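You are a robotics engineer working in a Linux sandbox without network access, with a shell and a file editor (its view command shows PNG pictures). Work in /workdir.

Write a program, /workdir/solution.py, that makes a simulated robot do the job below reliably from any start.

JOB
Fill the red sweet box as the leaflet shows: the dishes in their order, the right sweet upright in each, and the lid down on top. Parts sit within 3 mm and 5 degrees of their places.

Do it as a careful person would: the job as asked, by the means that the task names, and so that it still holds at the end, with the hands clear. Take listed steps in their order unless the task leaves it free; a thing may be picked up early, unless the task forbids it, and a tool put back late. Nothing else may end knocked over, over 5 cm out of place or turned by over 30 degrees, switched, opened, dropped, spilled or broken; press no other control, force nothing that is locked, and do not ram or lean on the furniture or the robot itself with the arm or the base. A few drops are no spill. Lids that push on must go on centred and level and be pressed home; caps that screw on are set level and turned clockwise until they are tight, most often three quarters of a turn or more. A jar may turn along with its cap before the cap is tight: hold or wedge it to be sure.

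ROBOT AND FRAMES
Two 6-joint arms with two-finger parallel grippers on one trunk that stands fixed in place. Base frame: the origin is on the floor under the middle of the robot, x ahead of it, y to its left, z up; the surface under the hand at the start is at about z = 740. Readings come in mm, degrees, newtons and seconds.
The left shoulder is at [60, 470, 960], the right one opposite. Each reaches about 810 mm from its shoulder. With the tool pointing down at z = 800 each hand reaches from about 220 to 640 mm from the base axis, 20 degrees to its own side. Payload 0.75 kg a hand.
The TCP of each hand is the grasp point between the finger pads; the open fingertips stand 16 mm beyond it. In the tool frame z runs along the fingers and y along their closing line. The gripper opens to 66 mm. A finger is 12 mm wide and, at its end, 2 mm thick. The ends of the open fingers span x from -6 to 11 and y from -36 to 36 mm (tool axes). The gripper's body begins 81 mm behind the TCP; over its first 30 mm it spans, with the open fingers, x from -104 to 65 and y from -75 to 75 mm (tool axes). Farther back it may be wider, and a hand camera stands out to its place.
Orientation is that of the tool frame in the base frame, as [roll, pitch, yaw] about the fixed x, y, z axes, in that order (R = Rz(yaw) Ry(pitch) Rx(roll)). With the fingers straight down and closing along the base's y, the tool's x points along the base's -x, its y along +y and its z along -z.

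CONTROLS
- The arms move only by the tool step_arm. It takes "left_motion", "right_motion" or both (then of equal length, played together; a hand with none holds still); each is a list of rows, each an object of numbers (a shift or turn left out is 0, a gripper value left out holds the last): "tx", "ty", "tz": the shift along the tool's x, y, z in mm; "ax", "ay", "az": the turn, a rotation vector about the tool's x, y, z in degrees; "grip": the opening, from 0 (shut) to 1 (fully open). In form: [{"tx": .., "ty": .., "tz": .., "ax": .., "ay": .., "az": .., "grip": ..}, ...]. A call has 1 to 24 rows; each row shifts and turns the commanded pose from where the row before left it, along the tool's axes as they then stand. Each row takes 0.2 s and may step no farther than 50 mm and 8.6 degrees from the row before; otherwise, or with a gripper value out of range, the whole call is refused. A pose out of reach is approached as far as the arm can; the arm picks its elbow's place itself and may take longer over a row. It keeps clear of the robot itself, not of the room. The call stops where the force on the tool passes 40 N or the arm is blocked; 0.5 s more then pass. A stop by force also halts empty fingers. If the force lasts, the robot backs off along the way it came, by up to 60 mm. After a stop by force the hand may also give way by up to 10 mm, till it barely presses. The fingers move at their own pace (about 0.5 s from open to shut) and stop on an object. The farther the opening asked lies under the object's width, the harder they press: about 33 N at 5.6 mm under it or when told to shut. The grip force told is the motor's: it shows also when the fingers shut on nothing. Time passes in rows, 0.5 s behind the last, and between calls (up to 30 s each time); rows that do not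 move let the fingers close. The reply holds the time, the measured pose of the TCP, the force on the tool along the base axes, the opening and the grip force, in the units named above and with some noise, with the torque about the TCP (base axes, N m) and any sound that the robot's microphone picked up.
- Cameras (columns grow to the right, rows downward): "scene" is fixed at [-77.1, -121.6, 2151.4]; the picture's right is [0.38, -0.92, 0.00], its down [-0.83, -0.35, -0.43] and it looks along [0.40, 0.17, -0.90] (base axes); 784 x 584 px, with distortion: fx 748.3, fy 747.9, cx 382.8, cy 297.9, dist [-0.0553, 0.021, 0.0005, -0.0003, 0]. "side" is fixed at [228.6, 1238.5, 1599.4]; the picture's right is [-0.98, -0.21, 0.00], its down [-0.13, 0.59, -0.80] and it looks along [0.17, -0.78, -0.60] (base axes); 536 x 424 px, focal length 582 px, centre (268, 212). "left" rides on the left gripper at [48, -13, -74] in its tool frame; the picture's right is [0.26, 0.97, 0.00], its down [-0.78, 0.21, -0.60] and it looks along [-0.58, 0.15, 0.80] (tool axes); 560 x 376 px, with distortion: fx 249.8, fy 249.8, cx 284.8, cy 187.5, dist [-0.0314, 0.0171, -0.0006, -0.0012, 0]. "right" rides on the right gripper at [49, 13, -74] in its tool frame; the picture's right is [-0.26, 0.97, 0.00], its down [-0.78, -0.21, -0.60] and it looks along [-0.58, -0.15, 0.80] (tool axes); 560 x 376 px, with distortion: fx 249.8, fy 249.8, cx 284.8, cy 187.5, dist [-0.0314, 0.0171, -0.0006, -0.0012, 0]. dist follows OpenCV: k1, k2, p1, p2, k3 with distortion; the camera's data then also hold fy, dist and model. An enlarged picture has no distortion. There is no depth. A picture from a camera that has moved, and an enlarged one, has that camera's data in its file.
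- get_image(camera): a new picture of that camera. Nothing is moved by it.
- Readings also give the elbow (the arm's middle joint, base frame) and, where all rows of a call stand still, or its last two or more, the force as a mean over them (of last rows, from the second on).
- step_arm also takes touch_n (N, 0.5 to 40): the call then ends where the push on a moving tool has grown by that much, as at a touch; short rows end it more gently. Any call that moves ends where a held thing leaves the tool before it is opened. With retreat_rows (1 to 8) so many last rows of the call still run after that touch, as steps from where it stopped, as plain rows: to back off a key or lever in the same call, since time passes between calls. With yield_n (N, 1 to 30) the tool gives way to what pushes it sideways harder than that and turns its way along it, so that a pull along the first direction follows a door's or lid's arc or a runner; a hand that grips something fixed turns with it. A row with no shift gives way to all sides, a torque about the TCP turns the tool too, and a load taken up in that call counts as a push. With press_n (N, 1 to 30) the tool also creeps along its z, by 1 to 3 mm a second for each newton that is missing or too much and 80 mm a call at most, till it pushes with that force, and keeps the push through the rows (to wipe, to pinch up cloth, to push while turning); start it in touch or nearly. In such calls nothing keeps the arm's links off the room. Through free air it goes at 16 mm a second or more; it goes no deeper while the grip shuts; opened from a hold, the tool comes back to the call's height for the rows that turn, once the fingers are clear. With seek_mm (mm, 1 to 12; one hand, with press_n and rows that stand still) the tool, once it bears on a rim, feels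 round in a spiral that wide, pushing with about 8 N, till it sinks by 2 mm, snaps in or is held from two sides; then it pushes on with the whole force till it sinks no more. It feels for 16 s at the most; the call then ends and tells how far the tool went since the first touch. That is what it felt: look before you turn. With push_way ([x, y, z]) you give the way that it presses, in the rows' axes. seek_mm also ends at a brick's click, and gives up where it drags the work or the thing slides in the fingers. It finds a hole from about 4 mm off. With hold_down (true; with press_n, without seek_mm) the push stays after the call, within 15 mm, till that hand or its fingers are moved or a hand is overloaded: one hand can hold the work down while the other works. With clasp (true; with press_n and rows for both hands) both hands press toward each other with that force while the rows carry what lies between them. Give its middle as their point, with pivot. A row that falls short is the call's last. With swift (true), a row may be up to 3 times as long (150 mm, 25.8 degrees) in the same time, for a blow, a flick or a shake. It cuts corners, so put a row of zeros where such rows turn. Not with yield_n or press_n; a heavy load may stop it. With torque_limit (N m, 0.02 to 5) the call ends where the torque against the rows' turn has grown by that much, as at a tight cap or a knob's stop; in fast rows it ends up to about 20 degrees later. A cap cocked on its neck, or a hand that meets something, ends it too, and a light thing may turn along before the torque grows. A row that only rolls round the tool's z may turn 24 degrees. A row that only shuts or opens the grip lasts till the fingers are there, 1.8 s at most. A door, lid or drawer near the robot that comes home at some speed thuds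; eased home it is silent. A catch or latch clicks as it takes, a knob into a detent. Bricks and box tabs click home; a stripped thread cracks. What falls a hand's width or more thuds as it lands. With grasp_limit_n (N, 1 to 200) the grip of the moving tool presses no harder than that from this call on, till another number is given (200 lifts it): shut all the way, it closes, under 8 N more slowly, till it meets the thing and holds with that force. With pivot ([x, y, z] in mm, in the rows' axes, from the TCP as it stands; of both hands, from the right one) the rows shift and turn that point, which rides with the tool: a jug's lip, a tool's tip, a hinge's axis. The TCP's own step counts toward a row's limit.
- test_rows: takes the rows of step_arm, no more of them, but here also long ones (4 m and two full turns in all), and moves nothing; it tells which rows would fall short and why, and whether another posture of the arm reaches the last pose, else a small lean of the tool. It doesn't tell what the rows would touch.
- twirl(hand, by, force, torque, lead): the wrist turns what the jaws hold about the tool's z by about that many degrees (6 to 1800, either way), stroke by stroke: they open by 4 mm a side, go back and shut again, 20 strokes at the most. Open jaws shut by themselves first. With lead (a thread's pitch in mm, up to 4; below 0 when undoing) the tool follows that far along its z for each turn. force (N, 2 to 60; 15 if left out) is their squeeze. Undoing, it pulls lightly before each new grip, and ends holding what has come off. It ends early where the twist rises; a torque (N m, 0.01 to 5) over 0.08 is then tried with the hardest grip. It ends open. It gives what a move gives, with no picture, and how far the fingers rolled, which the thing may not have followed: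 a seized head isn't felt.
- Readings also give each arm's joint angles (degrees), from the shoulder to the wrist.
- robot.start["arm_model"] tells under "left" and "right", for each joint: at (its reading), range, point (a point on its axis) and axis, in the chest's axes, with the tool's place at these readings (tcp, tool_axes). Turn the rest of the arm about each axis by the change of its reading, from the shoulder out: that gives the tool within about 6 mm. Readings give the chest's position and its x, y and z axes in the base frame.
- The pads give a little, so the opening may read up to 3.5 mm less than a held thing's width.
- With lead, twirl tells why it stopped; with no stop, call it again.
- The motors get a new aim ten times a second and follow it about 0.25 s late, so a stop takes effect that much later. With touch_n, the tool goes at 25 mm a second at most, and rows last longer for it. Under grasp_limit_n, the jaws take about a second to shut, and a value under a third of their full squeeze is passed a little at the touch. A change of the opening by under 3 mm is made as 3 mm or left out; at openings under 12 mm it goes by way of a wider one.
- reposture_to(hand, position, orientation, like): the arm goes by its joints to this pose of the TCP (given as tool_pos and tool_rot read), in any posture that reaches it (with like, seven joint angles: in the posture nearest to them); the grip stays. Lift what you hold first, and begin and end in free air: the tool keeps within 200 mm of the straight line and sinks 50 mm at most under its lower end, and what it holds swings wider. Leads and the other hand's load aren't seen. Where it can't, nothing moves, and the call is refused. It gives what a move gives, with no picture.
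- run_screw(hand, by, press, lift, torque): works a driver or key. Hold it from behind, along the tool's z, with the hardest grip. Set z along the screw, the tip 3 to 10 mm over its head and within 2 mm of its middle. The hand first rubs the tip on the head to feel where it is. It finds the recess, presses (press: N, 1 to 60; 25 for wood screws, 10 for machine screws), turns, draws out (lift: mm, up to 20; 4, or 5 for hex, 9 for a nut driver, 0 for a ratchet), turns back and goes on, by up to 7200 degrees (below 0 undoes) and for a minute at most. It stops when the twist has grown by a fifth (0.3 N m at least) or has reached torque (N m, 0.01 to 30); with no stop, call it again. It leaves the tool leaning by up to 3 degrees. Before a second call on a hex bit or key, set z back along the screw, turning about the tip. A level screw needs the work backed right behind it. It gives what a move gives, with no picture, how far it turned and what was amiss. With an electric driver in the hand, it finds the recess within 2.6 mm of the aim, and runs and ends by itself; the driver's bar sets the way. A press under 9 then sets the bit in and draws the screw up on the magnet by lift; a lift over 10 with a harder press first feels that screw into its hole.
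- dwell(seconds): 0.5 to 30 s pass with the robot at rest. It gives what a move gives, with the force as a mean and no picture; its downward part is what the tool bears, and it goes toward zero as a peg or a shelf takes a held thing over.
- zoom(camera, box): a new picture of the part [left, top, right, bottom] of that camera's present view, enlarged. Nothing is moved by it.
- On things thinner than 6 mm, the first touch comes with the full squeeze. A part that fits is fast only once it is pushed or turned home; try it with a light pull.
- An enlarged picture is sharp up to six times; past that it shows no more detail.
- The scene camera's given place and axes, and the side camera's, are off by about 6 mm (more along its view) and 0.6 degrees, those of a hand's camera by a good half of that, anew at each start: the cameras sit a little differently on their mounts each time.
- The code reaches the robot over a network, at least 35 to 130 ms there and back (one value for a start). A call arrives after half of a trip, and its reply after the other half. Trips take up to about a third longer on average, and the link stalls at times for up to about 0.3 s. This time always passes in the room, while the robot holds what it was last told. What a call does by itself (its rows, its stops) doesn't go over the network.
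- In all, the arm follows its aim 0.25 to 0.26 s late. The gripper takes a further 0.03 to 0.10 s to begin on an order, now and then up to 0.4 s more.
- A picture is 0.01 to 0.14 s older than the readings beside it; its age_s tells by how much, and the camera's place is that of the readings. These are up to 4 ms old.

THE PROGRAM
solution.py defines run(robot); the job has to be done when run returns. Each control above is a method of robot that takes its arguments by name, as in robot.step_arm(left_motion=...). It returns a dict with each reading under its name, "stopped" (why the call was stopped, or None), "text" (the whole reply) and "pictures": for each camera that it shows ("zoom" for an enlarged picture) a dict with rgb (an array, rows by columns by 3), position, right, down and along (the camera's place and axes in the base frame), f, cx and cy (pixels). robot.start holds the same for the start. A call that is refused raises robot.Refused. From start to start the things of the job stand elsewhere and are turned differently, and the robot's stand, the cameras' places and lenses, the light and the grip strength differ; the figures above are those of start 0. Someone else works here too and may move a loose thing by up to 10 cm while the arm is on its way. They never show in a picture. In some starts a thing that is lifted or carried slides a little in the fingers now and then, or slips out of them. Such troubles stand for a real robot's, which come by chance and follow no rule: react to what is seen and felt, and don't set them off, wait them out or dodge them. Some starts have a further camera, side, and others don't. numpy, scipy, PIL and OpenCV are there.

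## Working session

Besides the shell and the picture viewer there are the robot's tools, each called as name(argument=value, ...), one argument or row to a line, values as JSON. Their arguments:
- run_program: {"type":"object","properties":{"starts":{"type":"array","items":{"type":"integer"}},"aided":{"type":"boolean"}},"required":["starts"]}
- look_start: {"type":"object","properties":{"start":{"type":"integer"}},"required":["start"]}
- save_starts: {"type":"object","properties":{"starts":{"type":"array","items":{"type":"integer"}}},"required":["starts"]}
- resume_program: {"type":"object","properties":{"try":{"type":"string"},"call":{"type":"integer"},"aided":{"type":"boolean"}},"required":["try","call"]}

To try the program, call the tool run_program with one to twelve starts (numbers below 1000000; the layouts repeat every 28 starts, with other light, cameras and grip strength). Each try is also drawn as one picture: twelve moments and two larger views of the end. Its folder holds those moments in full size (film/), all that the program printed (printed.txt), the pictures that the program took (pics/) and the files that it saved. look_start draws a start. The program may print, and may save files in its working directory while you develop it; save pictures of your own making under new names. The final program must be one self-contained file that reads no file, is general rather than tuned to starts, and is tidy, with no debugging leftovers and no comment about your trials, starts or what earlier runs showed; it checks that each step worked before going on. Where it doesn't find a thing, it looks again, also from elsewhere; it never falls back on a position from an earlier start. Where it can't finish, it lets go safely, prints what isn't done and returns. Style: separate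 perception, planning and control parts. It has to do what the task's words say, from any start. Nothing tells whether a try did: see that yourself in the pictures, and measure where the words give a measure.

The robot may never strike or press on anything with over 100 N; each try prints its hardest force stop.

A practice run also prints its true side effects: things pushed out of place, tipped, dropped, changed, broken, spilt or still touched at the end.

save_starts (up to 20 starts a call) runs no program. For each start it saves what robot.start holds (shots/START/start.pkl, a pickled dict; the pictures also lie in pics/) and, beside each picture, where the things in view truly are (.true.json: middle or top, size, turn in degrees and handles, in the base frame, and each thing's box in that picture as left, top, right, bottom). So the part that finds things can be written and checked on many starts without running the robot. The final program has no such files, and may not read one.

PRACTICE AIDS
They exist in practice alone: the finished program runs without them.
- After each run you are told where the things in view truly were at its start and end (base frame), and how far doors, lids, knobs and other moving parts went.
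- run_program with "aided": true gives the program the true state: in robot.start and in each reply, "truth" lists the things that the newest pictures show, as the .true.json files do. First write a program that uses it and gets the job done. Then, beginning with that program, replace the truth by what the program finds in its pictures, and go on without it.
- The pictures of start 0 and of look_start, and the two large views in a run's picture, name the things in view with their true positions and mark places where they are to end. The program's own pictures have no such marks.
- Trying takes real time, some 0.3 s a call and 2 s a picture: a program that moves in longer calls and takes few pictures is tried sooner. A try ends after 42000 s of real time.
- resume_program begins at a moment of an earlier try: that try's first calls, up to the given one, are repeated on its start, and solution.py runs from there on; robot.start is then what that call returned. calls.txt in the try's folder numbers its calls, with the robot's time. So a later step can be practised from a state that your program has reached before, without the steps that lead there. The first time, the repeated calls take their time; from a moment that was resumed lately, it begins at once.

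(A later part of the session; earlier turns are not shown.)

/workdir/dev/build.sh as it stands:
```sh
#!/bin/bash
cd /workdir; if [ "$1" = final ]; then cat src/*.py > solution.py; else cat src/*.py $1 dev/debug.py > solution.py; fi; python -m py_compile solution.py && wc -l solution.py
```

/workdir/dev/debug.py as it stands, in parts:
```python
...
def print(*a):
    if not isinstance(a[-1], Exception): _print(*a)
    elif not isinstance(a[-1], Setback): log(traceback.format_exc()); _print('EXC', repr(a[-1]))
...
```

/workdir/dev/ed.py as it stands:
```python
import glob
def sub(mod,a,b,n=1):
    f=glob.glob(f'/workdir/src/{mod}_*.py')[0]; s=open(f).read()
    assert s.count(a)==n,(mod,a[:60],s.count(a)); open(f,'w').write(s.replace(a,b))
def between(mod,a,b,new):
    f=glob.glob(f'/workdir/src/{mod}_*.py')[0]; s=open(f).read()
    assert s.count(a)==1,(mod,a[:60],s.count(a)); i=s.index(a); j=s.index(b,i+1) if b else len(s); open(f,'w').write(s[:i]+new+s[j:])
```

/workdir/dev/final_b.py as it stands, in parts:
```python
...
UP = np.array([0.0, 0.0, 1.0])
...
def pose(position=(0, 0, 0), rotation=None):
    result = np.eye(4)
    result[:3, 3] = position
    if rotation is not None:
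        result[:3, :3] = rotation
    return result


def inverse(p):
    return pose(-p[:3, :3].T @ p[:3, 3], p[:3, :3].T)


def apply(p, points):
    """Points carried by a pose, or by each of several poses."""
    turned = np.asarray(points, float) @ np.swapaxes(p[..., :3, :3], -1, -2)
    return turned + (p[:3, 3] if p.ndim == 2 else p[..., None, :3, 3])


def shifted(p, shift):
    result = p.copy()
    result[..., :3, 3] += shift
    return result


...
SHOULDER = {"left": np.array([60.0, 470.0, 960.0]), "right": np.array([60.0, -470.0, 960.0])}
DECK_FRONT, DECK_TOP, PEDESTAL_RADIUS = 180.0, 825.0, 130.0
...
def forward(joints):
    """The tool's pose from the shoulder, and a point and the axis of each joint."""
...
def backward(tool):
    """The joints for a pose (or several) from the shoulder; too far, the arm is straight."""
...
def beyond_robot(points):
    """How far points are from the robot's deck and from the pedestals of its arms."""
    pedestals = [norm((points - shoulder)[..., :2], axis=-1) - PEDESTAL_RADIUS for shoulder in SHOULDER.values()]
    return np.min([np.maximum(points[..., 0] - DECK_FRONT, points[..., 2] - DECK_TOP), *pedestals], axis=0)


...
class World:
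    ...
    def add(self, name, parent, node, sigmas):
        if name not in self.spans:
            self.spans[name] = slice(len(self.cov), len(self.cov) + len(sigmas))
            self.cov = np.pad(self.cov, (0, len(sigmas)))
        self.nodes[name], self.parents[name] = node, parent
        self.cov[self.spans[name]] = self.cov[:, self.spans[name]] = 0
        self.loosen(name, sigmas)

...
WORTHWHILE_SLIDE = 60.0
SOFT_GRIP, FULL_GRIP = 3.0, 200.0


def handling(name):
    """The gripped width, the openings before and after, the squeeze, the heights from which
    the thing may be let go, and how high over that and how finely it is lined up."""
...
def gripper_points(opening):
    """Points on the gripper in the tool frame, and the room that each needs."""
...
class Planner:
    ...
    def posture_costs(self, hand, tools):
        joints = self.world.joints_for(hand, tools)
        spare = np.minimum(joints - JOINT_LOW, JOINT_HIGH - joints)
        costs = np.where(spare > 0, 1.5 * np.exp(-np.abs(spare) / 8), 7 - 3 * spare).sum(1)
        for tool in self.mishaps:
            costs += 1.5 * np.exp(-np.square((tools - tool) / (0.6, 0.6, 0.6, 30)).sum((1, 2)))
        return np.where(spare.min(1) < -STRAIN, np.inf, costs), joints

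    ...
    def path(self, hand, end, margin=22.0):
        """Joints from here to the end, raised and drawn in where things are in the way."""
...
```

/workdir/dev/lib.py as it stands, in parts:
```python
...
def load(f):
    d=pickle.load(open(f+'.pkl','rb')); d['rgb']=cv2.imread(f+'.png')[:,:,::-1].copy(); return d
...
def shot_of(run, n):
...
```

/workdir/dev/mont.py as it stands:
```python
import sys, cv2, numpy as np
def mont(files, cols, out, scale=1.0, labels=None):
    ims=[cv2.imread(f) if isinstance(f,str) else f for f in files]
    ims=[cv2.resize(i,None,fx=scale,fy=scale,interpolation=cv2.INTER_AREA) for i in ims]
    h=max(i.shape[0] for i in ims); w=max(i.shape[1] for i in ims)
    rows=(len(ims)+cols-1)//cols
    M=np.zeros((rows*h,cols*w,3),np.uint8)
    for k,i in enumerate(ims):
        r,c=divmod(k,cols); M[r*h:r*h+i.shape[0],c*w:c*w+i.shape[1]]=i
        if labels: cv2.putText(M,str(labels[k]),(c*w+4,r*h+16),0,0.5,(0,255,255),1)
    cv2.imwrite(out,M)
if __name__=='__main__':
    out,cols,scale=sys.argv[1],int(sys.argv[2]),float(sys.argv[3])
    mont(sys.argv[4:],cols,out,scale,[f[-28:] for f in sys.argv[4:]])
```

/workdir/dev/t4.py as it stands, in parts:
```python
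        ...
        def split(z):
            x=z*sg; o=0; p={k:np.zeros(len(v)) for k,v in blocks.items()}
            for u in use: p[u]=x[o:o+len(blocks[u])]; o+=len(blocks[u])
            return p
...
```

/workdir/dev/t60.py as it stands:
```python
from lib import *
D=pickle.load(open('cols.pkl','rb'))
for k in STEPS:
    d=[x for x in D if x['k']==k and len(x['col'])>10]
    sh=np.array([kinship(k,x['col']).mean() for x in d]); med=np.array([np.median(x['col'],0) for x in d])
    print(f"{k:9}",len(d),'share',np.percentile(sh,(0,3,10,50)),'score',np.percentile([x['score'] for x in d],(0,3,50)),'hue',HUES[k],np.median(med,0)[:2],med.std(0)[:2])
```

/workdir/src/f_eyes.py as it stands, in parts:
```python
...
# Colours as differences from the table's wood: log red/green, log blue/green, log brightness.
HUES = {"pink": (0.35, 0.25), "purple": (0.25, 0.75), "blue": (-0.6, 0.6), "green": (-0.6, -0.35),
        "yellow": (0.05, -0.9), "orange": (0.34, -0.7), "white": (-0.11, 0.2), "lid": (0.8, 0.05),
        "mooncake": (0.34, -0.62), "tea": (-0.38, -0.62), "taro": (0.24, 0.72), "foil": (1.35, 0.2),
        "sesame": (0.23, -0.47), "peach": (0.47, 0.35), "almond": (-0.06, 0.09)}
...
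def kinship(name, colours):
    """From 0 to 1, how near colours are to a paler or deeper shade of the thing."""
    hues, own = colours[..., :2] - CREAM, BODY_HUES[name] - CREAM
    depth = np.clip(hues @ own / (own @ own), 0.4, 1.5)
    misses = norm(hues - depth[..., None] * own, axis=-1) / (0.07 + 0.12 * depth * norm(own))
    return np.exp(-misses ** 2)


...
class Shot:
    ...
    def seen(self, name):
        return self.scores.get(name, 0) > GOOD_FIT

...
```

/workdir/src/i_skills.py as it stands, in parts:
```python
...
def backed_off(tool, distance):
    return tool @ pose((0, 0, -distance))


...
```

```bash
cd /workdir/dev && cat > e.py <<'E'
from ed import *
sub('f','"pink": (0.35, 0.25)','"pink": (0.38, 0.29)')
sub('f','"green": (-0.6, -0.35)','"green": (-0.62, -0.32)')
sub('f','"taro": (0.24, 0.72)','"taro": (0.3, 0.76)')
E
python e.py; python t60.py | cut -c1-70; python t61.py | cut -c1-90; python - <<'E'
import sys; sys.path.insert(0,'/workdir/dev')
from lib import *
D=pickle.load(open('cols.pkl','rb'))
for x in D:
    if x['k']=='mooncake' and kinship('mooncake',x['col']).mean()<.6: print(x['run'],x['n'],np.median(x['col'],0),len(x['col']),shot_of(x['run']+'/../'+x['run'],x['n']).wood)
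E
```

```text
white     29 share [0.67 0.67 0.69 0.79] score [0.66 0.7  0.75] hue (-
green     36 share [0.38 0.43 0.46 0.56] score [0.47 0.49 0.69] hue (-
yellow    25 share [0.72 0.75 0.76 0.93] score [0.6  0.63 0.72] hue (0
pink      32 share [0.58 0.58 0.6  0.68] score [0.52 0.53 0.75] hue (0
purple    32 share [0.3  0.31 0.45 0.64] score [0.53 0.55 0.68] hue (0
orange    24 share [0.55 0.57 0.6  0.73] score [0.62 0.62 0.74] hue (0
blue      32 share [0.36 0.37 0.39 0.47] score [0.48 0.49 0.68] hue (-
mooncake  211 share [0.21 0.7  0.73 0.92] score [0.61 0.63 0.72] hue (
taro      195 share [0.48 0.71 0.8  0.9 ] score [0.69 0.72 0.76] hue (
tea       159 share [0.62 0.71 0.76 0.86] score [0.68 0.71 0.76] hue (
sesame    155 share [0.61 0.62 0.65 0.7 ] score [0.69 0.76 0.84] hue (
foil      177 share [0.47 0.58 0.61 0.71] score [0.77 0.8  0.89] hue (
peach     158 share [0.56 0.62 0.66 0.86] score [0.79 0.83 0.92] hue (
almond    153 share [0.55 0.58 0.63 0.84] score [0.48 0.51 0.68] hue (
lid       22 share [0.36 0.36 0.4  0.47] score [0.78 0.78 0.82] hue (0
8 sesame wrong [51.44 39.76]
white     32 own [0.99 1.   1.  ] ratio [ 98.7 100. ] (None, '9') score [0.64 0.66 0.74]
green     32 own [0.93 0.94 0.97] ratio [13.1 16.6] ('yellow', '46') score [0.5  0.58 0.64
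yellow    32 own [0.99 1.   1.  ] ratio [99.4 99.7] ('orange', '13') score [0.6  0.62 0.69
pink      32 own [0.96 0.97 0.99] ratio [21.7 40. ] ('orange', '13') score [0.53 0.56 0.66
purple    32 own [0.96 0.97 0.99] ratio [25.8 33. ] ('pink', '56') score [0.53 0.58 0.62]
orange    32 own [1. 1. 1.] ratio [99.6 99.8] ('yellow', '6') score [0.51 0.57 0.65]
blue      32 own [0.99 1.   1.  ] ratio [71.5 99.9] ('purple', '56') score [0.52 0.56 0.62
mooncake  32 own [0.85 0.96 0.99] ratio [2.4 2.7] ('sesame', '28') score [0.61 0.63 0.7 ]
taro      32 own [0.78 0.87 0.95] ratio [1.8 3.2] ('peach', '9') score [0.6  0.62 0.67]
tea       32 own [0.69 0.9  0.95] ratio [ 8.4 10.8] ('mooncake', '9') score [0.61 0.63 0.6
sesame    31 own [0.48 0.65 0.81] ratio [1.3 1.3] ('mooncake', '10') score [0.5  0.58 0.67
foil      32 own [0.64 0.87 0.95] ratio [ 8.3 10.6] ('peach', '2') score [0.75 0.77 0.85]
peach     32 own [0.89 0.94 0.98] ratio [2.6 2.7] ('taro', '28') score [0.65 0.7  0.75]
almond    32 own [0.62 0.94 0.98] ratio [1.7 1.9] ('peach', '2') score [0.35 0.44 0.52]
016_start17 491 [ 0.3  -0.33 -1.34] 58 [ 0.11 -0.23  5.11]
016_start17 499 [ 0.07 -0.05 -1.  ] 51 [ 0.11 -0.23  5.11]
016_start17 511 [ 0.29 -0.27 -1.39] 51 [ 0.11 -0.22  5.17]
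016_start17 552 [ 0.29 -0.46 -1.03] 31 [ 0.1  -0.22  5.11]
016_start17 554 [ 0.25 -0.17 -1.41] 53 [ 0.11 -0.23  5.2 ]
```

View /workdir/runs/024_start60/film.png

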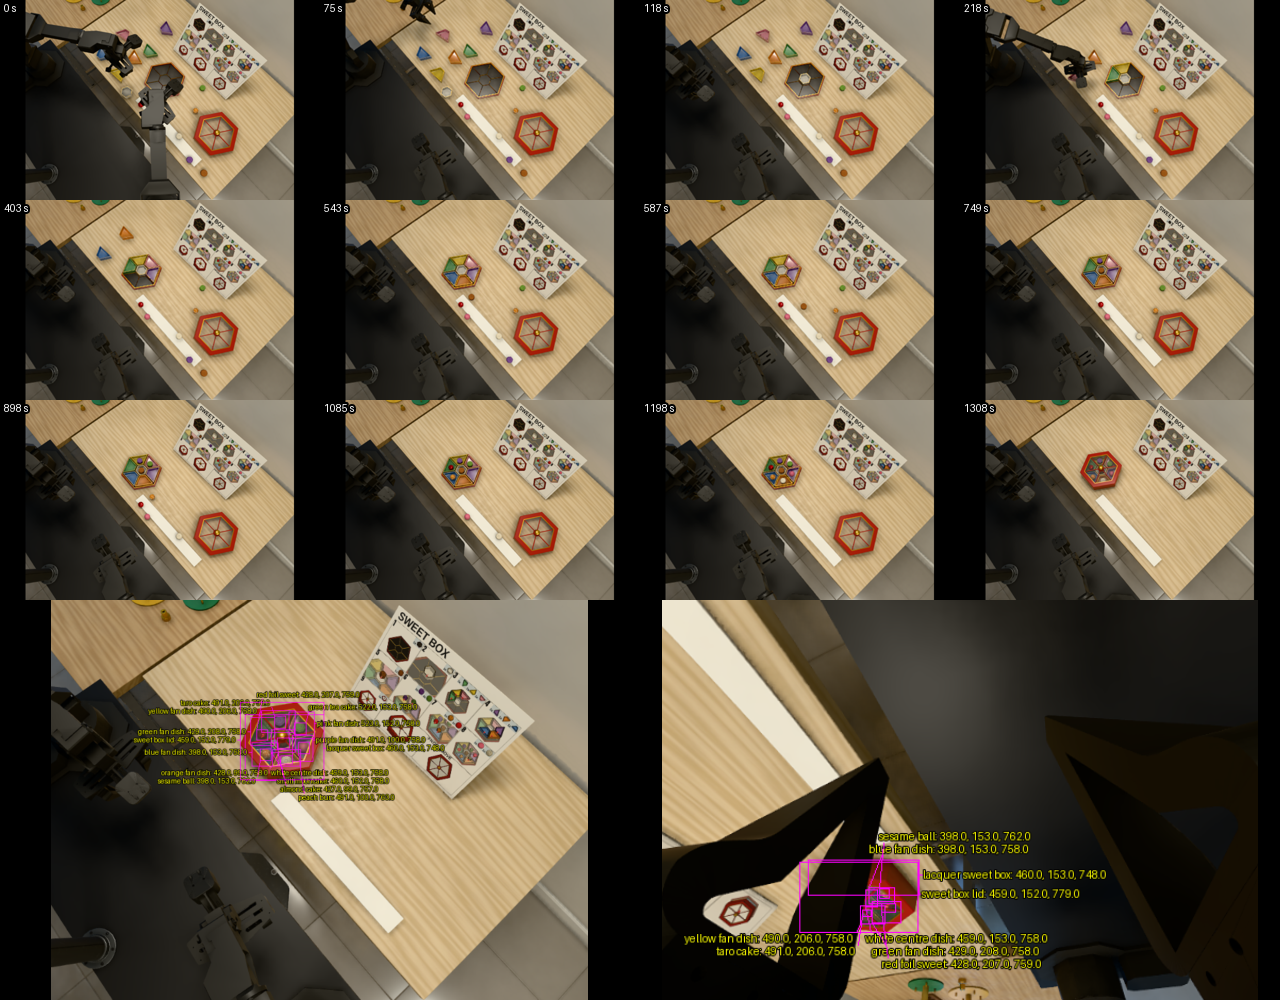

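View /workdir/runs/024_start56/film.png

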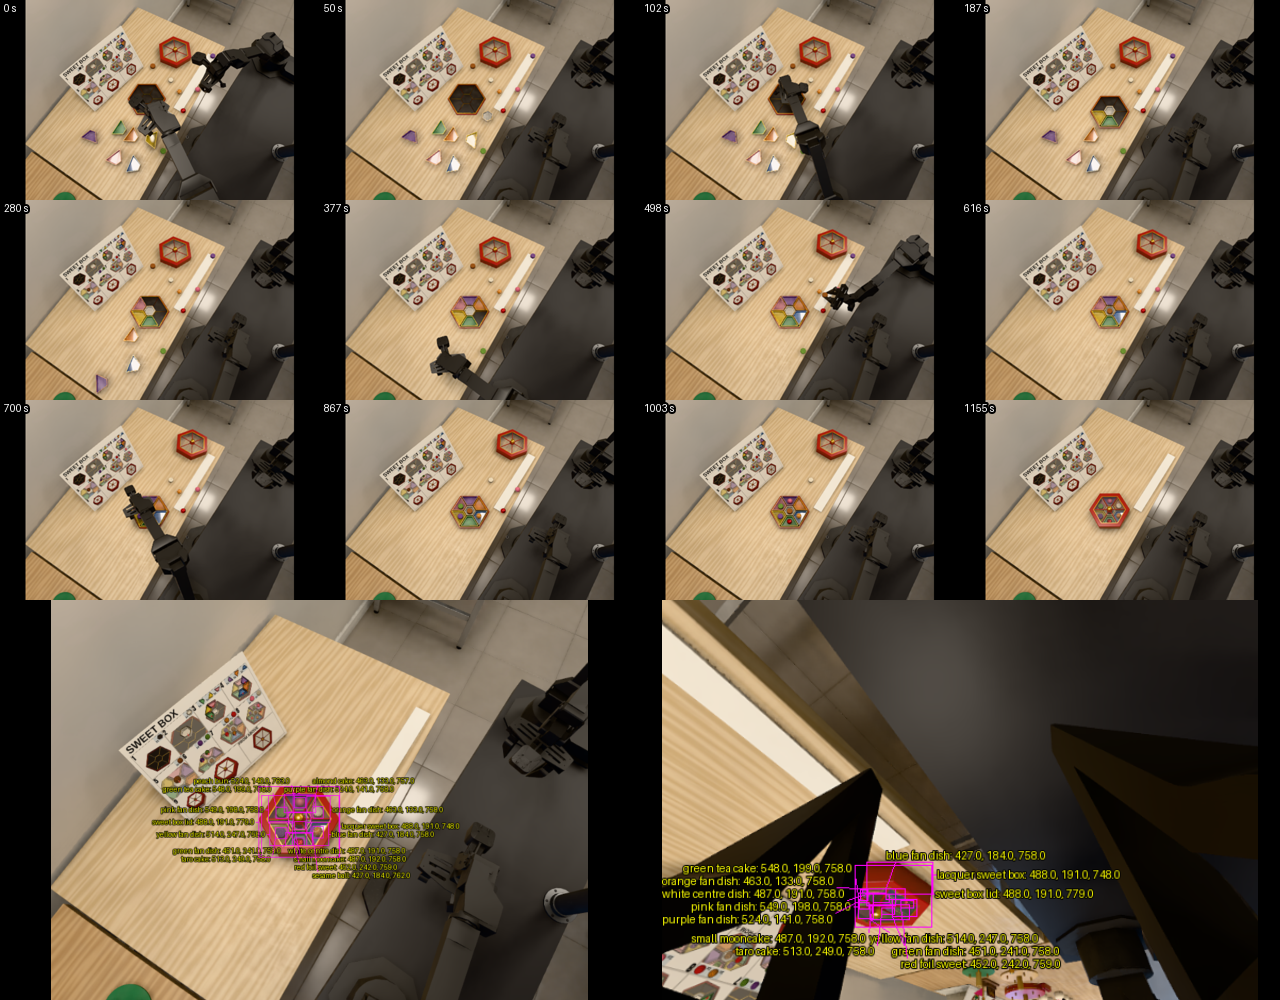

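```bash
cd /workdir/dev && cat > pw.py <<'E'
import sys,os,glob
from mont import mont
run,t0,t1=sys.argv[1],float(sys.argv[2]),float(sys.argv[3]); out=sys.argv[4] if len(sys.argv)>4 else 'm1.png'
r='/workdir/runs/'+run; C=[l.split() for l in open(r+'/calls.txt')]
P=sorted([f for f in os.listdir(r+'/pics') if f.endswith('.png') and int(f.split('_')[0])>0],key=lambda f:int(f.split('_')[0]))
I=[c for c in C if c[3] in('get_image','zoom')]; assert len(I)==len(P),(len(I),len(P))
S=[(c,p) for c,p in zip(I,P) if t0<=float(c[1])<=t1]
print(' '.join(f'{c[0]}:{c[1]}{c[3][0]}' for c in C if t0<=float(c[1])<=t1))
import cv2
mont([cv2.resize(cv2.imread(r+'/pics/'+p),(560,376)) for c,p in S[:20]],5,'/workdir/dev/'+out,.55,[c[1]+' '+p for c,p in S])
E
grep -v -E "step_arm|zoom|get_image" ../runs/024_start56/calls.txt; python pw.py 024_start56 225 282 m1.png; python pw.py 024_start60 536 553 m2.png
```

```text
381 508.3 s reposture_to
653 886.9 s reposture_to
174:234.2s 175:236.0s 176:236.1g 177:238.0s 178:238.1g 179:239.5s 180:240.5s 181:242.5s 182:242.6g 183:246.0s 184:246.1g 185:247.3s 186:248.7s 187:250.3s 188:250.4g 189:251.4s 190:253.0s 191:254.2s 192:256.0s 193:256.1g 194:256.3z 195:261.6s 196:261.6g 197:261.9z 198:267.1s 199:267.2g 200:269.1s 201:269.2g 202:269.4z 203:270.3s 204:271.9s 205:273.1s 206:274.9s 207:279.7s 208:279.8g 209:280.1z 210:280.2g 211:280.5z 212:280.6z 213:280.7z 214:280.8z 215:280.9z 216:281.0z 217:281.1z 218:281.2z 219:281.3z 220:281.4z 221:281.5z 222:281.6z 223:281.7z 224:281.8z 225:281.9z
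364:536.7s 365:538.6s 366:538.7g 367:539.0z 368:542.7s 369:542.9g 370:543.2z 371:548.3s 372:548.4g 373:548.7z 374:552.4s 375:552.5g 376:552.9z
```

View /workdir/dev/m1.png

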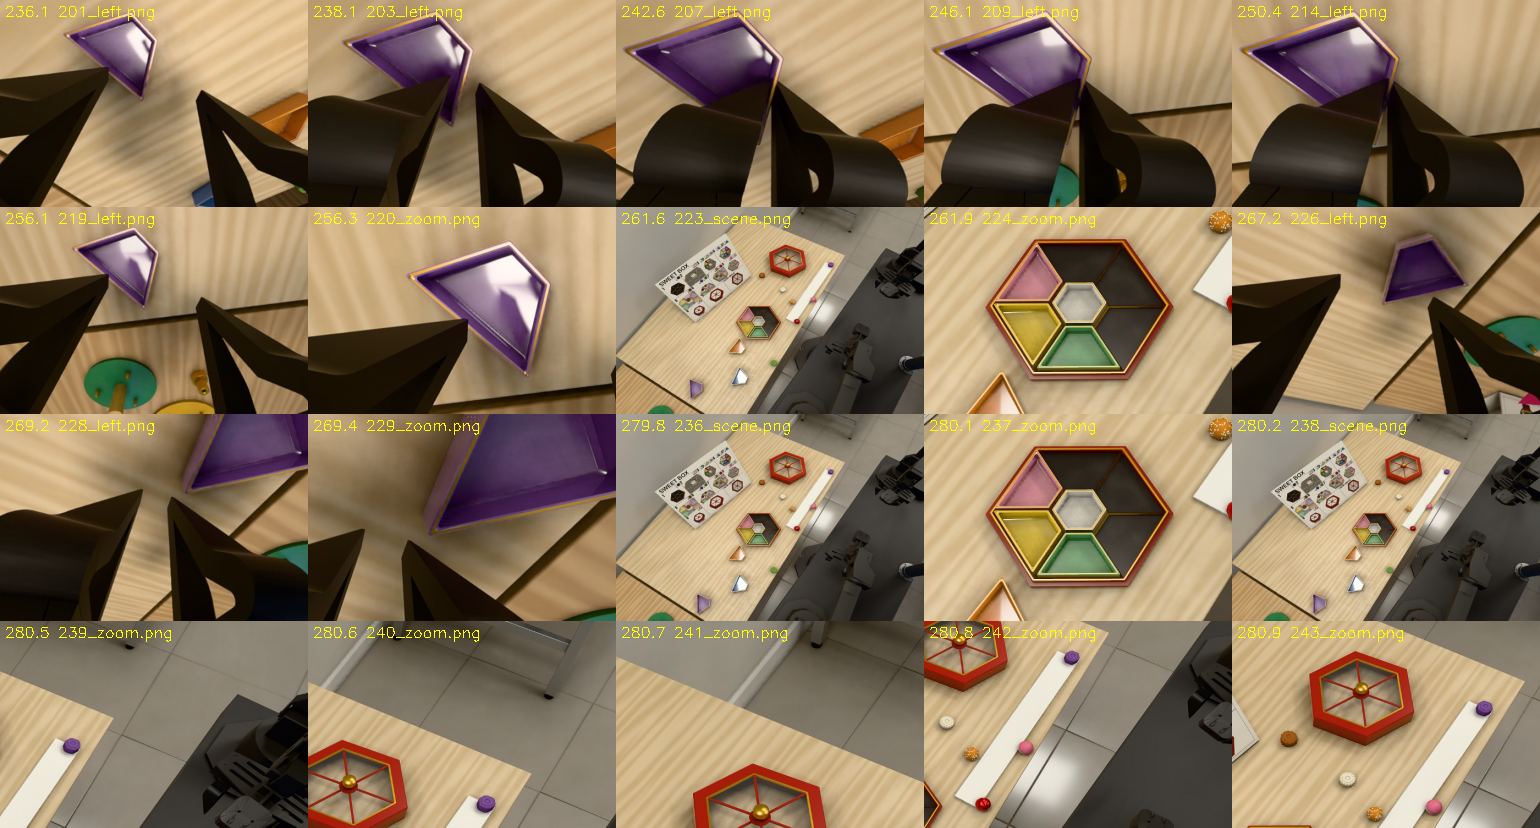

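View /workdir/dev/m2.png

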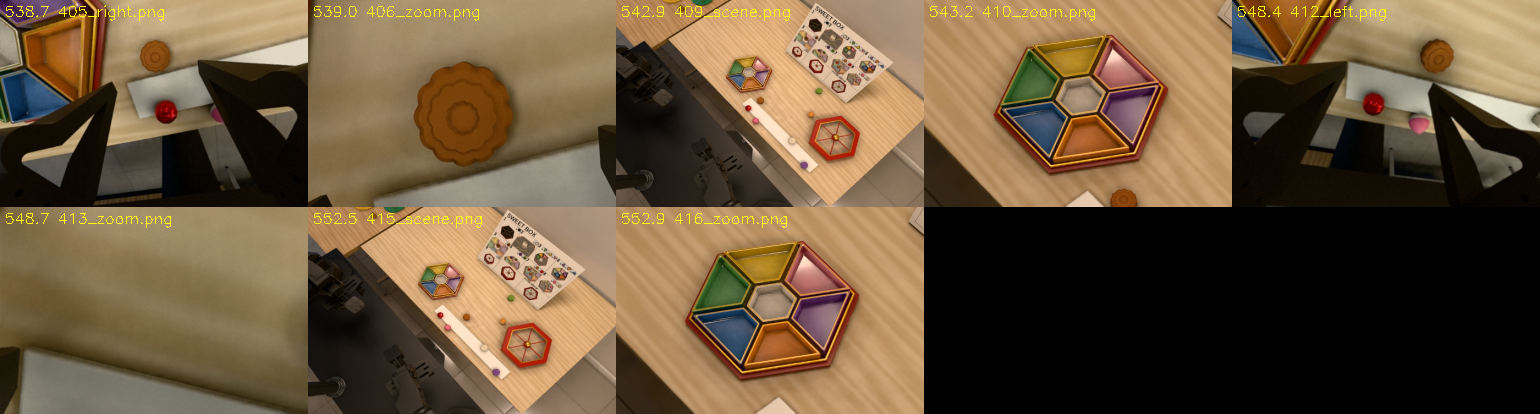

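```bash
cd /workdir/dev && python pw.py 024_start56 478 530 m1.png; python pw.py 024_start56 866 915 m2.png; cat ../src/c_kinematics.py; grep -h "out of reach" ../runs/0{18,19,20,21,22,25}*/log.txt | cut -c1-220 | head -20
```

```text
360:483.9s 361:483.9g 362:485.8s 363:485.9g 364:487.5s 365:488.3s 366:489.1s 367:489.9s 368:490.7s 369:492.5s 370:494.5s 371:494.6g 372:497.9s 373:498.0g 374:499.7s 375:500.7s 376:502.5s 377:503.5s 378:505.1s 379:506.1s 380:507.5s 381:508.3r 382:509.1s 383:510.7s 384:511.7s 385:513.5s 386:517.6s 387:517.7g 388:518.0z 389:522.6s 390:522.7g 391:523.0z 392:527.4s 393:527.5g 394:527.8z
636:866.5s 637:866.6g 638:866.9z 639:871.4s 640:871.5g 641:871.8z 642:875.6s 643:875.7g 644:876.0z 645:879.8s 646:879.9g 647:880.0z 648:882.8s 649:882.9g 650:884.7s 651:884.8g 652:886.0s 653:886.9r 654:888.2s 655:889.7s 656:890.7s 657:892.5s 658:896.1s 659:896.2g 660:896.5z 661:900.7s 662:900.8g 663:902.8s 664:902.9g 665:904.7s 666:907.0s 667:909.0s 668:909.1g 669:912.2s 670:912.3g 671:913.8s


# ======================================================================================
# Kinematics of the arms
# ======================================================================================

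HANDS = ("left", "right")
SHOULDER = {"left": np.array([60.0, 470.0, 960.0]), "right": np.array([60.0, -470.0, 960.0])}
DECK_FRONT, DECK_TOP, PEDESTAL_RADIUS = 180.0, 825.0, 130.0
JOINT_STOPS = ((-116.0, -76.0, 24.0, -106.0, 8.0, -174.5), (116.0, 69.5, 170.0, 106.0, 123.0, 174.5))
JOINT_LOW = np.array([-110.0, -70.0, 30.0, -100.0, 16.0, -171.0])  # the range that plans keep to
JOINT_HIGH = np.array([110.0, 67.5, 165.0, 100.0, 118.0, 171.0])
UPPER_ARM = np.array([60.0, 0.0, 300.0])
CRANK = np.degrees(np.arctan2(UPPER_ARM[0], UPPER_ARM[2]))
FOREARM = 300.0
TOOL = pose((199.5, 0.0, 0.0), about(1, 90))
LINKS = (((0, 0, 0), 2, 0), ((0, 0, 0), 1, 0), (UPPER_ARM, 1, -90),  # offset, axis, zero
         ((FOREARM, 0, 0), 0, 0), ((0, 0, 0), 1, 0), ((0, 0, 0), 0, 0))


def forward(joints):
    """The tool's pose from the shoulder, and a point and the axis of each joint."""
    place, points, axes = np.eye(4), [], []
    for (offset, axis, zero), angle in zip(LINKS, joints):
        place = place @ pose(offset, about(axis, angle + zero))
        points.append(place[:3, 3])
        axes.append(place[:3, axis])
    return place @ TOOL, np.array(points), np.array(axes)


def joint_slopes(tool, points, axes):
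    """The tool's twist for a degree of each joint."""
    return np.c_[np.radians(np.cross(axes, tool[:3, 3] - points)), axes].T


def backward(tool):
    """The joints for a pose (or several) from the shoulder; too far, the arm is straight."""
    x, y, z = (tool[..., :3, 3] - tool[..., :3, 2] * TOOL[0, 3]).T
    upper, span = norm(UPPER_ARM), np.sqrt(x * x + y * y + z * z)
    cosines = ((upper ** 2 + span ** 2 - FOREARM ** 2) / (2 * upper * span),
               (FOREARM ** 2 + span ** 2 - upper ** 2) / (2 * FOREARM * span))
    at_shoulder, at_wrist = np.degrees(np.arccos(np.clip(cosines, -1, 1)))
    waist, rise = np.degrees(np.arctan2((y, z), (x, np.hypot(x, y))))
    forearm = about(2, waist) @ about(1, at_wrist - rise)
    w = (TOOL[:3, :3] @ np.swapaxes(tool[..., :3, :3], -1, -2) @ forearm).T
    wrist = np.degrees(np.arctan2((w[1, 0], np.hypot(w[0, 1], w[0, 2]), w[0, 1]),
                                  (-w[2, 0], w[0, 0], w[0, 2])))
    return np.array([waist, 90 - rise - at_shoulder - CRANK, at_shoulder + at_wrist + CRANK, *wrist]).T


def gravity_torques(joints):
    """What the arm's own weight does to each joint, in N m."""
    _, shoulder, elbow, roll, bend, _ = np.radians(joints).T
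    level, steep = np.sin(shoulder + elbow), -np.cos(shoulder + elbow)
    at_elbow = 3.4 * level + 0.63 * (level * np.cos(bend) - steep * np.cos(roll) * np.sin(bend))
    return np.array([0 * roll, at_elbow + 6.1 * np.sin(shoulder + np.radians(CRANK)), at_elbow,
                     -0.63 * level * np.sin(roll) * np.sin(bend),
                     0.63 * (level * np.cos(roll) * np.cos(bend) - steep * np.sin(bend)), 0 * roll]).T


def beyond_robot(points):
    """How far points are from the robot's deck and from the pedestals of its arms."""
    pedestals = [norm((points - shoulder)[..., :2], axis=-1) - PEDESTAL_RADIUS for shoulder in SHOULDER.values()]
    return np.min([np.maximum(points[..., 0] - DECK_FRONT, points[..., 2] - DECK_TOP), *pedestals], axis=0)


def told_tool_pose(readings, hand):
    roll, pitch, yaw = readings[hand + "_tool_rot"]
    return pose(readings[hand + "_tool_pos"], about(2, yaw) @ about(1, pitch) @ about(0, roll))


def told_joints(readings, hand):
    return backward(shifted(told_tool_pose(readings, hand), -SHOULDER[hand]))
 743.5 c524    !! left hand out of reach, approached as far as the arm can: row 1 (row 1: the arm would meet the robot's body; short by 6.0 mm and 1.0 degrees)
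 699.7 c505    !! left hand out of reach, approached as far as the arm can: row 1 (row 1: the arm can't take that pose from this posture; short by 0.0 mm and 5.0 degrees)
 750.2 c557    !! left hand out of reach, approached as far as the arm can: row 1 (row 1: the arm would meet the robot's body; short by 6.0 mm and 1.0 degrees)
1029.6 c734    !! left hand out of reach, approached as far as the arm can: row 4 (row 4: the arm would meet the robot's body; short by 5.0 mm and 0.0 degrees)
1123.4 c771    !! left hand out of reach, approached as far as the arm can: row 1 (row 1: joint 3, 5 at its end (1 is at the shoulder); short by 22.0 mm and 1.0 degrees)
1128.3 c774    !! left hand out of reach, approached as far as the arm can: row 1 (row 1: joint 3, 5 at its end (1 is at the shoulder); short by 23.0 mm and 1.0 degrees)
1133.1 c777    !! left hand out of reach, approached as far as the arm can: row 1 (row 1: joint 3, 5 at its end (1 is at the shoulder); short by 23.0 mm and 1.0 degrees)
 549.4 c388    !! left hand out of reach, approached as far as the arm can: row 1 (row 1: joint 3, 5 at its end (1 is at the shoulder); short by 25.0 mm and 1.0 degrees)
 554.3 c391    !! left hand out of reach, approached as far as the arm can: row 1 (row 1: joint 3, 5 at its end (1 is at the shoulder); short by 24.0 mm and 1.0 degrees)
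 559.3 c394    !! left hand out of reach, approached as far as the arm can: row 1 (row 1: joint 3, 5 at its end (1 is at the shoulder); short by 25.0 mm and 1.0 degrees)
 564.2 c397    !! left hand out of reach, approached as far as the arm can: row 1 (row 1: joint 3, 5 at its end (1 is at the shoulder); short by 23.0 mm and 1.0 degrees)
 566.2 c399    !! left hand out of reach, approached as far as the arm can: row 1 (row 1: joint 3, 5 at its end (1 is at the shoulder); short by 18.0 mm and 0.0 degrees)
```

View /workdir/dev/m1.png

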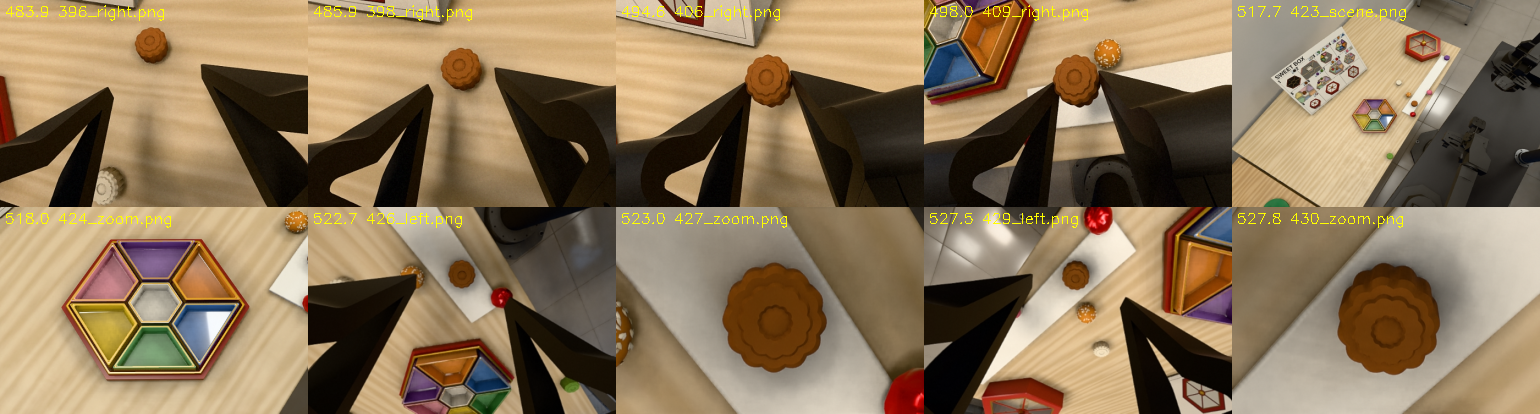

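View /workdir/dev/m2.png

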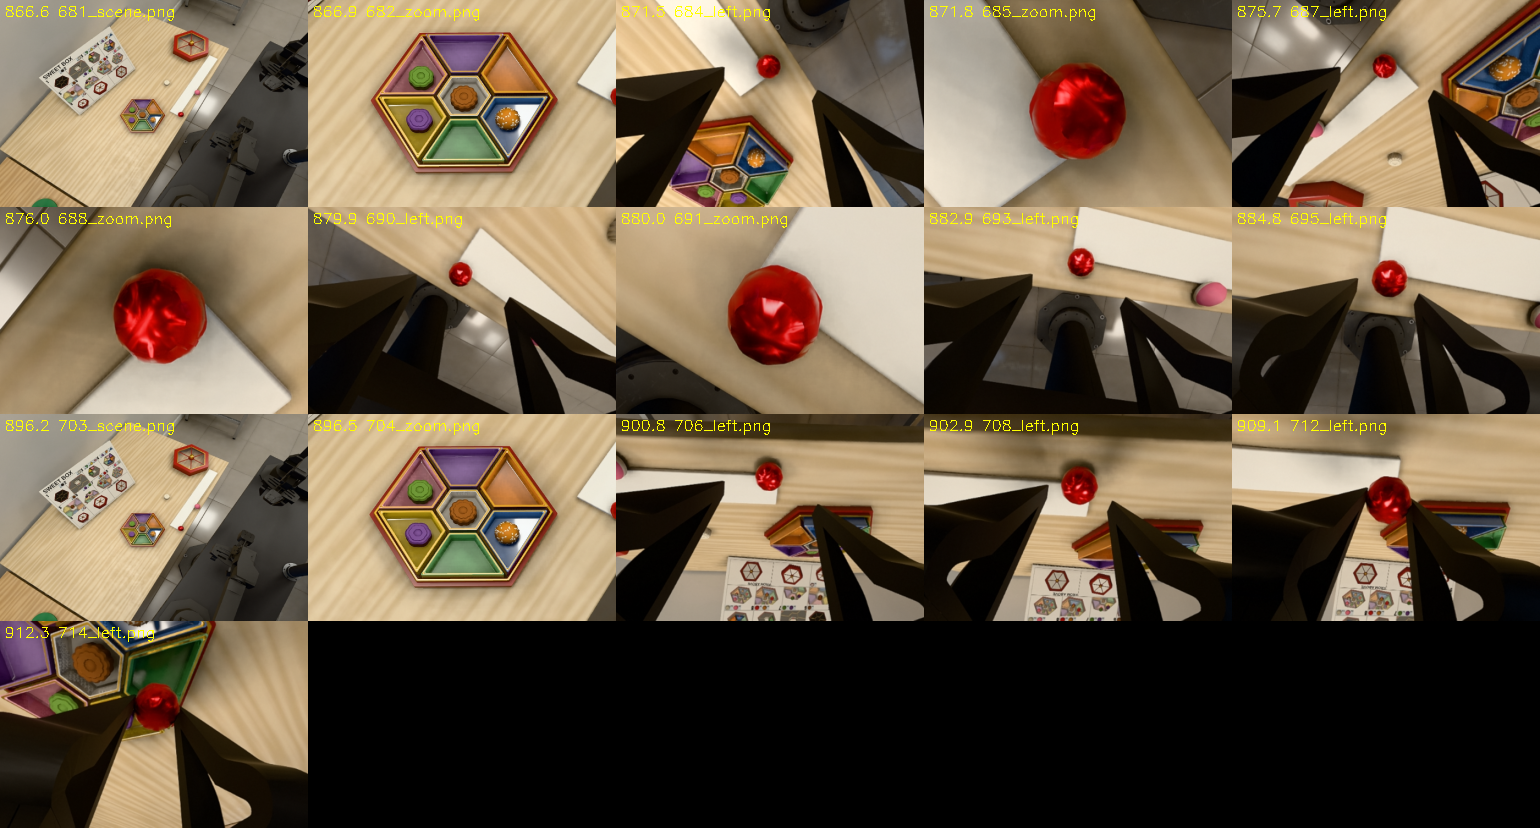

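```bash
cd /workdir/dev && grep -B6 "robot's body" ../runs/0{15,16,17,18,19,20,21,22,25}*/log.txt | grep -E "body| p[0-9]{3} " | cut -c8-200 | head -30; cat > t73.py <<'E'
from lib import *
import os
R=[]
pts=gripper_points(40)[0]
for f in sorted(glob.glob('/workdir/runs/0[12]*/moves.pkl')):
    run=f.split('/')[-2]
    if run<'016': continue
    for m in pickle.load(open(f,'rb')):
        T,P,A=forward(m['aim']); T=shifted(T,SHOULDER[m['hand']])
        if T[2,3]>900: continue
        p=apply(T,pts); d=np.maximum(p[:,0]-DECK_FRONT,p[:,2]-DECK_TOP); R.append((d.min(),run,m['t'],T[:3,3],pts[d.argmin()],p[d.argmin()]))
R.sort(key=lambda r:r[0]); seen=set()
for r in R:
    if (r[1],int(r[2]/60)) in seen: continue
    seen.add((r[1],int(r[2]/60))); print(round(r[0]),*r[1:])
    if len(seen)>14: break
for n,h in (('695_left','left'),('409_right','right')):
    d=json.load(open(f'/workdir/runs/024_start56/pics/{n}.json')); C=pose(d['position'],np.c_[d['right'],d['down'],d['along']]); s=1 if h=='left' else -1
    M=pose((48,-13*s,-74),Rotation.from_matrix(np.c_[(.26*s,.97,0),(-.78,.21*s,-.6),(-.58,.15*s,.8)]).as_matrix()); T=C@inverse(M)
    T=backed_off(T,-25) if h=='left' else shifted(T,UP*-52)
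    p=apply(T,pts); d=np.maximum(p[:,0]-DECK_FRONT,p[:,2]-DECK_TOP); print(n,d.min(),T[:3,3],T[:3,2],pts[d.argmin()],p[d.argmin()],backward(shifted(T,-SHOULDER[h])))
E
python t73.py
```

```text
/018_start0/log.txt- 738.9 c520     p231 l board68 foil84 peach63
/018_start0/log.txt- 740.9 c522     p232 l board73 foil85
/018_start0/log.txt: 743.5 c524    !! left hand out of reach, approached as far as the arm can: row 1 (row 1: the arm would meet the robot's body; short by 6.0 mm and 1.0 degrees)
/019_start28/log.txt- 745.9 c553     p230 l board68 foil83 peach67
/019_start28/log.txt- 747.8 c555     p231 l board78 foil82
/019_start28/log.txt: 750.2 c557    !! left hand out of reach, approached as far as the arm can: row 1 (row 1: the arm would meet the robot's body; short by 6.0 mm and 1.0 degrees)
/020_start30/log.txt-1010.5 c727     p365 r peach95
/020_start30/log.txt-1015.0 c729     p366 r board81 peach67
/020_start30/log.txt-1015.0 c730     p367 r peach91
/020_start30/log.txt-1028.0 c733     p368 l board59 peach74
/020_start30/log.txt:1029.6 c734    !! left hand out of reach, approached as far as the arm can: row 4 (row 4: the arm would meet the robot's body; short by 5.0 mm and 0.0 degrees)
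/020_start30/log.txt:1030.4 c735    !! stopped (left hand): the arm was blocked (hand on the robot's body); the commanded pose is now the measured one
1 018_start11 1006.9 [ 247.32 -133.46  763.2 ] [-30.  75. -76.] [180.7  -69.34 824.44]
4 017_start18 442.0 [275.57  88.59 757.25] [-104.  -25.  -92.] [165.59  36.5  828.65]
5 018_start0 740.9 [313.21  68.48 786.24] [-104.  -25.  -92.] [179.68  56.17 830.08]
7 020_start30 1028.0 [ 266.1  -118.76  820.06] [-27.  59. -50.] [ 186.63 -101.5   829.84]
7 018_start0 819.1 [318.53 -86.12 789.84] [-104.   25.  -92.] [186.89 -55.94 830.65]
8 017_start17 511.0 [ 295.58 -260.62  767.83] [-104.   25.  -92.] [ 188.26 -184.01  818.01]
9 018_start0 437.5 [330.1   -5.75 834.97] [-104.  -25.  -92.] [189.4   -0.92 825.72]
10 019_start28 747.8 [311.54  72.49 788.49] [-104.  -25.  -92.] [179.14  87.88 834.74]
11 018_start6 921.8 [ 261.44 -211.79  758.92] [-30.  75. -76.] [ 186.23 -239.71  835.5 ]
12 025_start56 478.2 [332.05  -5.01 836.29] [-104.  -25.  -92.] [191.68  -0.51 822.87]
12 016_start1 889.7 [316.83  28.9  785.99] [-104.   25.  -92.] [186.28  45.2  836.94]
12 017_start15 598.9 [ 250.33 -224.99  757.73] [ 65.  25. -67.] [ 192.37 -220.01  834.9 ]
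14 018_start11 463.5 [ 250.81 -220.17  762.28] [ 65. -25. -67.] [ 193.34 -234.51  838.65]
14 020_start32 916.0 [317.86  61.48 800.15] [-104.  -25.  -92.] [193.99   2.74 833.5 ]
15 017_start18 685.8 [318.61 -17.57 794.45] [-104.   25.  -92.] [185.26 -26.13 839.7 ]
695_left 11.026999504067732 [324.26  76.54 765.2 ] [ 0.4   0.04 -0.92] [-104.  -25.  -92.] [191.03  92.64 808.73] [-65.19  37.57  97.64  34.11  41.95  86.26]
409_right 49.84550748252761 [370.08  -8.32 767.66] [ 0.72  0.04 -0.69] [-104.  -25.  -92.] [229.85  -1.11 754.05] [ 69.99  49.05  84.4  -65.42  47.32 -71.39]
```

```bash
cd /workdir/dev && cat t13.py; (time python t13.py 0 1 6 11 15 17 18) > o1.txt 2>&1; cat > e.py <<'E'
from ed import *
sub('g','''        for tool in self.mishaps:
''','''        costs += 3 * np.exp(-beyond_robot(apply(tools, BODY_CORNERS)).min(1).clip(0) / 12)
        for tool in self.mishaps:
''')
sub('g','''SOFT_GRIP, FULL_GRIP = 3.0, 200.0
''','''SOFT_GRIP, FULL_GRIP = 3.0, 200.0
BODY_CORNERS = np.array([(x, side * y, z - back)  # of the gripper, at a grip and on its way there
                         for x, y, z in ((-104, 25, -92), (-30, 75, -76), (30, 75, -76), (65, 25, -67))
                         for side in (-1, 1) for back in (0, 30, 60)], float)
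''')
E
python e.py; (time python t13.py 0 1 6 11 15 17 18) > o2.txt 2>&1; cut -c1-420 o1.txt; cut -c1-420 o2.txt
```

```text
from lib import *
import os
def world_for(s):
    W=World(); st=start(s); W.read(st); T=truth(s)
    f=f'/workdir/dev/fix{s}.pkl'
    if not os.path.exists(f):
        v=View(st['pictures']['scene']); W.put("scene camera", None, v.told_pose, (7, 7, 14, 0.6, 0.6, 0.6)); E=Eyes.__new__(Eyes); E.world=W
        E.discover(LARGE_THINGS,[(Shot(W,'scene',v),WORK_AREA)]); d=np.r_[np.array(T["box"]["centre"][:2])-W.place("box")[:2,3],0] if "box" in W.things else 0
        pickle.dump({k:shifted(W.place(k),d) for k in ('board','leaflet') if k in W.things},open(f,'wb'))
    F=pickle.load(open(f,'rb'))
    if 'board' not in F:
        if s<28: return world_for(s+28)
        F['board']=pose((350,-140,740))
    for k,p in F.items(): W.put(k,None,p,[1]*6)
    c=apply(F['board'],rectangle(-75,630,-400,800).corners()); W.table=Outline(range(0,360,2),[(c@heading(a)).max() for a in range(0,360,2)])
    for k,t in T.items():
        if k!='board': W.put(k,None,W.resting(k,SHAPES[k].standing(*t['centre'][:2],t['yaw']))[1],[1]*6)
    return W
def goals(W):
    B=W.place('box'); first=min(range(6),key=lambda k:abs(wrap(yaw_of(B)+90-60*k-120))); G={'white':pose(UP*BOX_FLOOR)}
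    for i,c in enumerate(FANS): G[c]=slot_pose(first+i)
    for s,d in DISH_OF.items(): G[s]=shifted(G[d],UP*(DISH_FLOOR+SHAPES[s].waist))
    G['lid']=pose(UP*BOX_FLANGE); return {k:Goal('box',g) for k,g in G.items()}
if __name__=='__main__':
  for s in map(int,sys.argv[1:]):
    W=world_for(s); J=Job.__new__(Job); J.world=W; P=J.planner=Planner(W); t0=time.time(); line=f"{s} D={[int(norm((W.place('box')[:3,3]-SHOULDER[h])[:2])) for h in HANDS]} "
    def slide(m,sh):
        global line
        W.nodes['box'].local=shifted(W.place('box'),sh); line+=f"[{m.name}{m.cost:.0f} {norm(sh):.0f}>{norm((W.place('box')[:3,3]-SHOULDER['left'])[:2]):.0f}] "
    J.slide_box=slide
    for k,g in goals(W).items():
        if k not in W.things: line+=k+'? '; W.put(k,*g,[1]*6); continue
        part=k[:3]+':'
        for i in range(5):
            if k!='lid': J.draw_box()
            m=J.choose_move(k)
            if m.hand is None: part+='XXX'; W.put(k,*g,[1]*6); break
            c,j,d=P.place_costs(m.hand,m.name,m.goal,m.grip)
            part+=(f'<{m.name}>' if m.name!=k else '')+f"{m.hand[0].upper()}{int(round(np.degrees(np.arcsin(m.grip[2,0]))))}"+(f"({m.cost:.0f})" if m.cost>(4 if m.goal.parent else 8) else '')+(f"d{d[c.argmin()]:.0f}" if d[c.argmin()]>4 else ''); W.put(m.name,*m.goal,[1]*6)
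            if m.goal.parent: break
        if '(' in part or 'X' in part or '<' in part: line+=part+' '
    print(line,round(time.time()-t0),flush=True)
Still running in the background as job /tmp/bash_jobs.1000/0ec46c922b8e (pid 2870).
```

```bash
cd /workdir/dev && cut -c1-420 o1.txt; cut -c1-420 o2.txt
```

```text
0 D=[594, 780] [box1 85>510] moo:<lid>R0(16)R41(10)L0d6 pea:L20(6)d8 alm:L35(5)  59
1 D=[659, 671] yel:L-22(6) [box2 195>514] pin:<orange>L0L0 pur:L34(8)L0 pea:L10(5)d8  97
6 D=[664, 682] whi:L-22(5) [box1 80>591] [box2 195>519] pea:L-10(4)d8  49
11 D=[659, 647] [box1 75>594] pur:L21(8)L21 moo:R35(8)d10 tea:R0(8)L20(4)d6 [green3 165>510] alm:L20(5)  96
15 D=[636, 640] pin:L34(4) [box1 160>509] pur:<orange>L0L34(7) alm:R28(4)  90
17 D=[686, 644] yel:L34(6) [box3 195>561] pin:<orange>L0L-12 [green1 55>509] pea:L10(5)d8  131
18 D=[621, 690] [box1 70>552] pur:L12(5) [box2 50>508] lid:R52(7)  50

real	9m31.563s
user	9m33.887s
sys	0m21.875s
0 D=[594, 780] [box1 85>510] moo:<lid>R0(16)R41(10)L0d6 pea:L20(7)d8 alm:L35(5)  61
1 D=[659, 671] yel:L-22(6) [box2 195>514] pin:<orange>L0L0 pur:L34(8)L0 pea:L10(5)d8  93
6 D=[664, 682] whi:L-22(5) [box1 80>591] [box2 195>519] pea:L-10(4)d8  45
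11 D=[659, 647] [box1 75>594] pur:L21(8)L21 moo:R35(8)d10 tea:R0(8)L20(5)d6 [green3 165>510] alm:L20(5)  102
15 D=[636, 640] pin:L34(4) [box1 160>509] pur:<orange>L0L34(7) alm:R28(5)  100
17 D=[686, 644] yel:L34(6) [box3 195>561] pin:<orange>L0L-12 [green1 55>509] pea:L20(6)d10  147
18 D=[621, 690] [box1 70>552] pur:L12(5) [box2 50>508] lid:R52(7)  53

real	10m1.104s
user	10m3.901s
sys	0m22.966s
```

```bash
cd /workdir && dev/build.sh final && cp solution.py dev/final_c.py && awk 'length>120' solution.py | wc -l
```

```text
2559 solution.py
0
```

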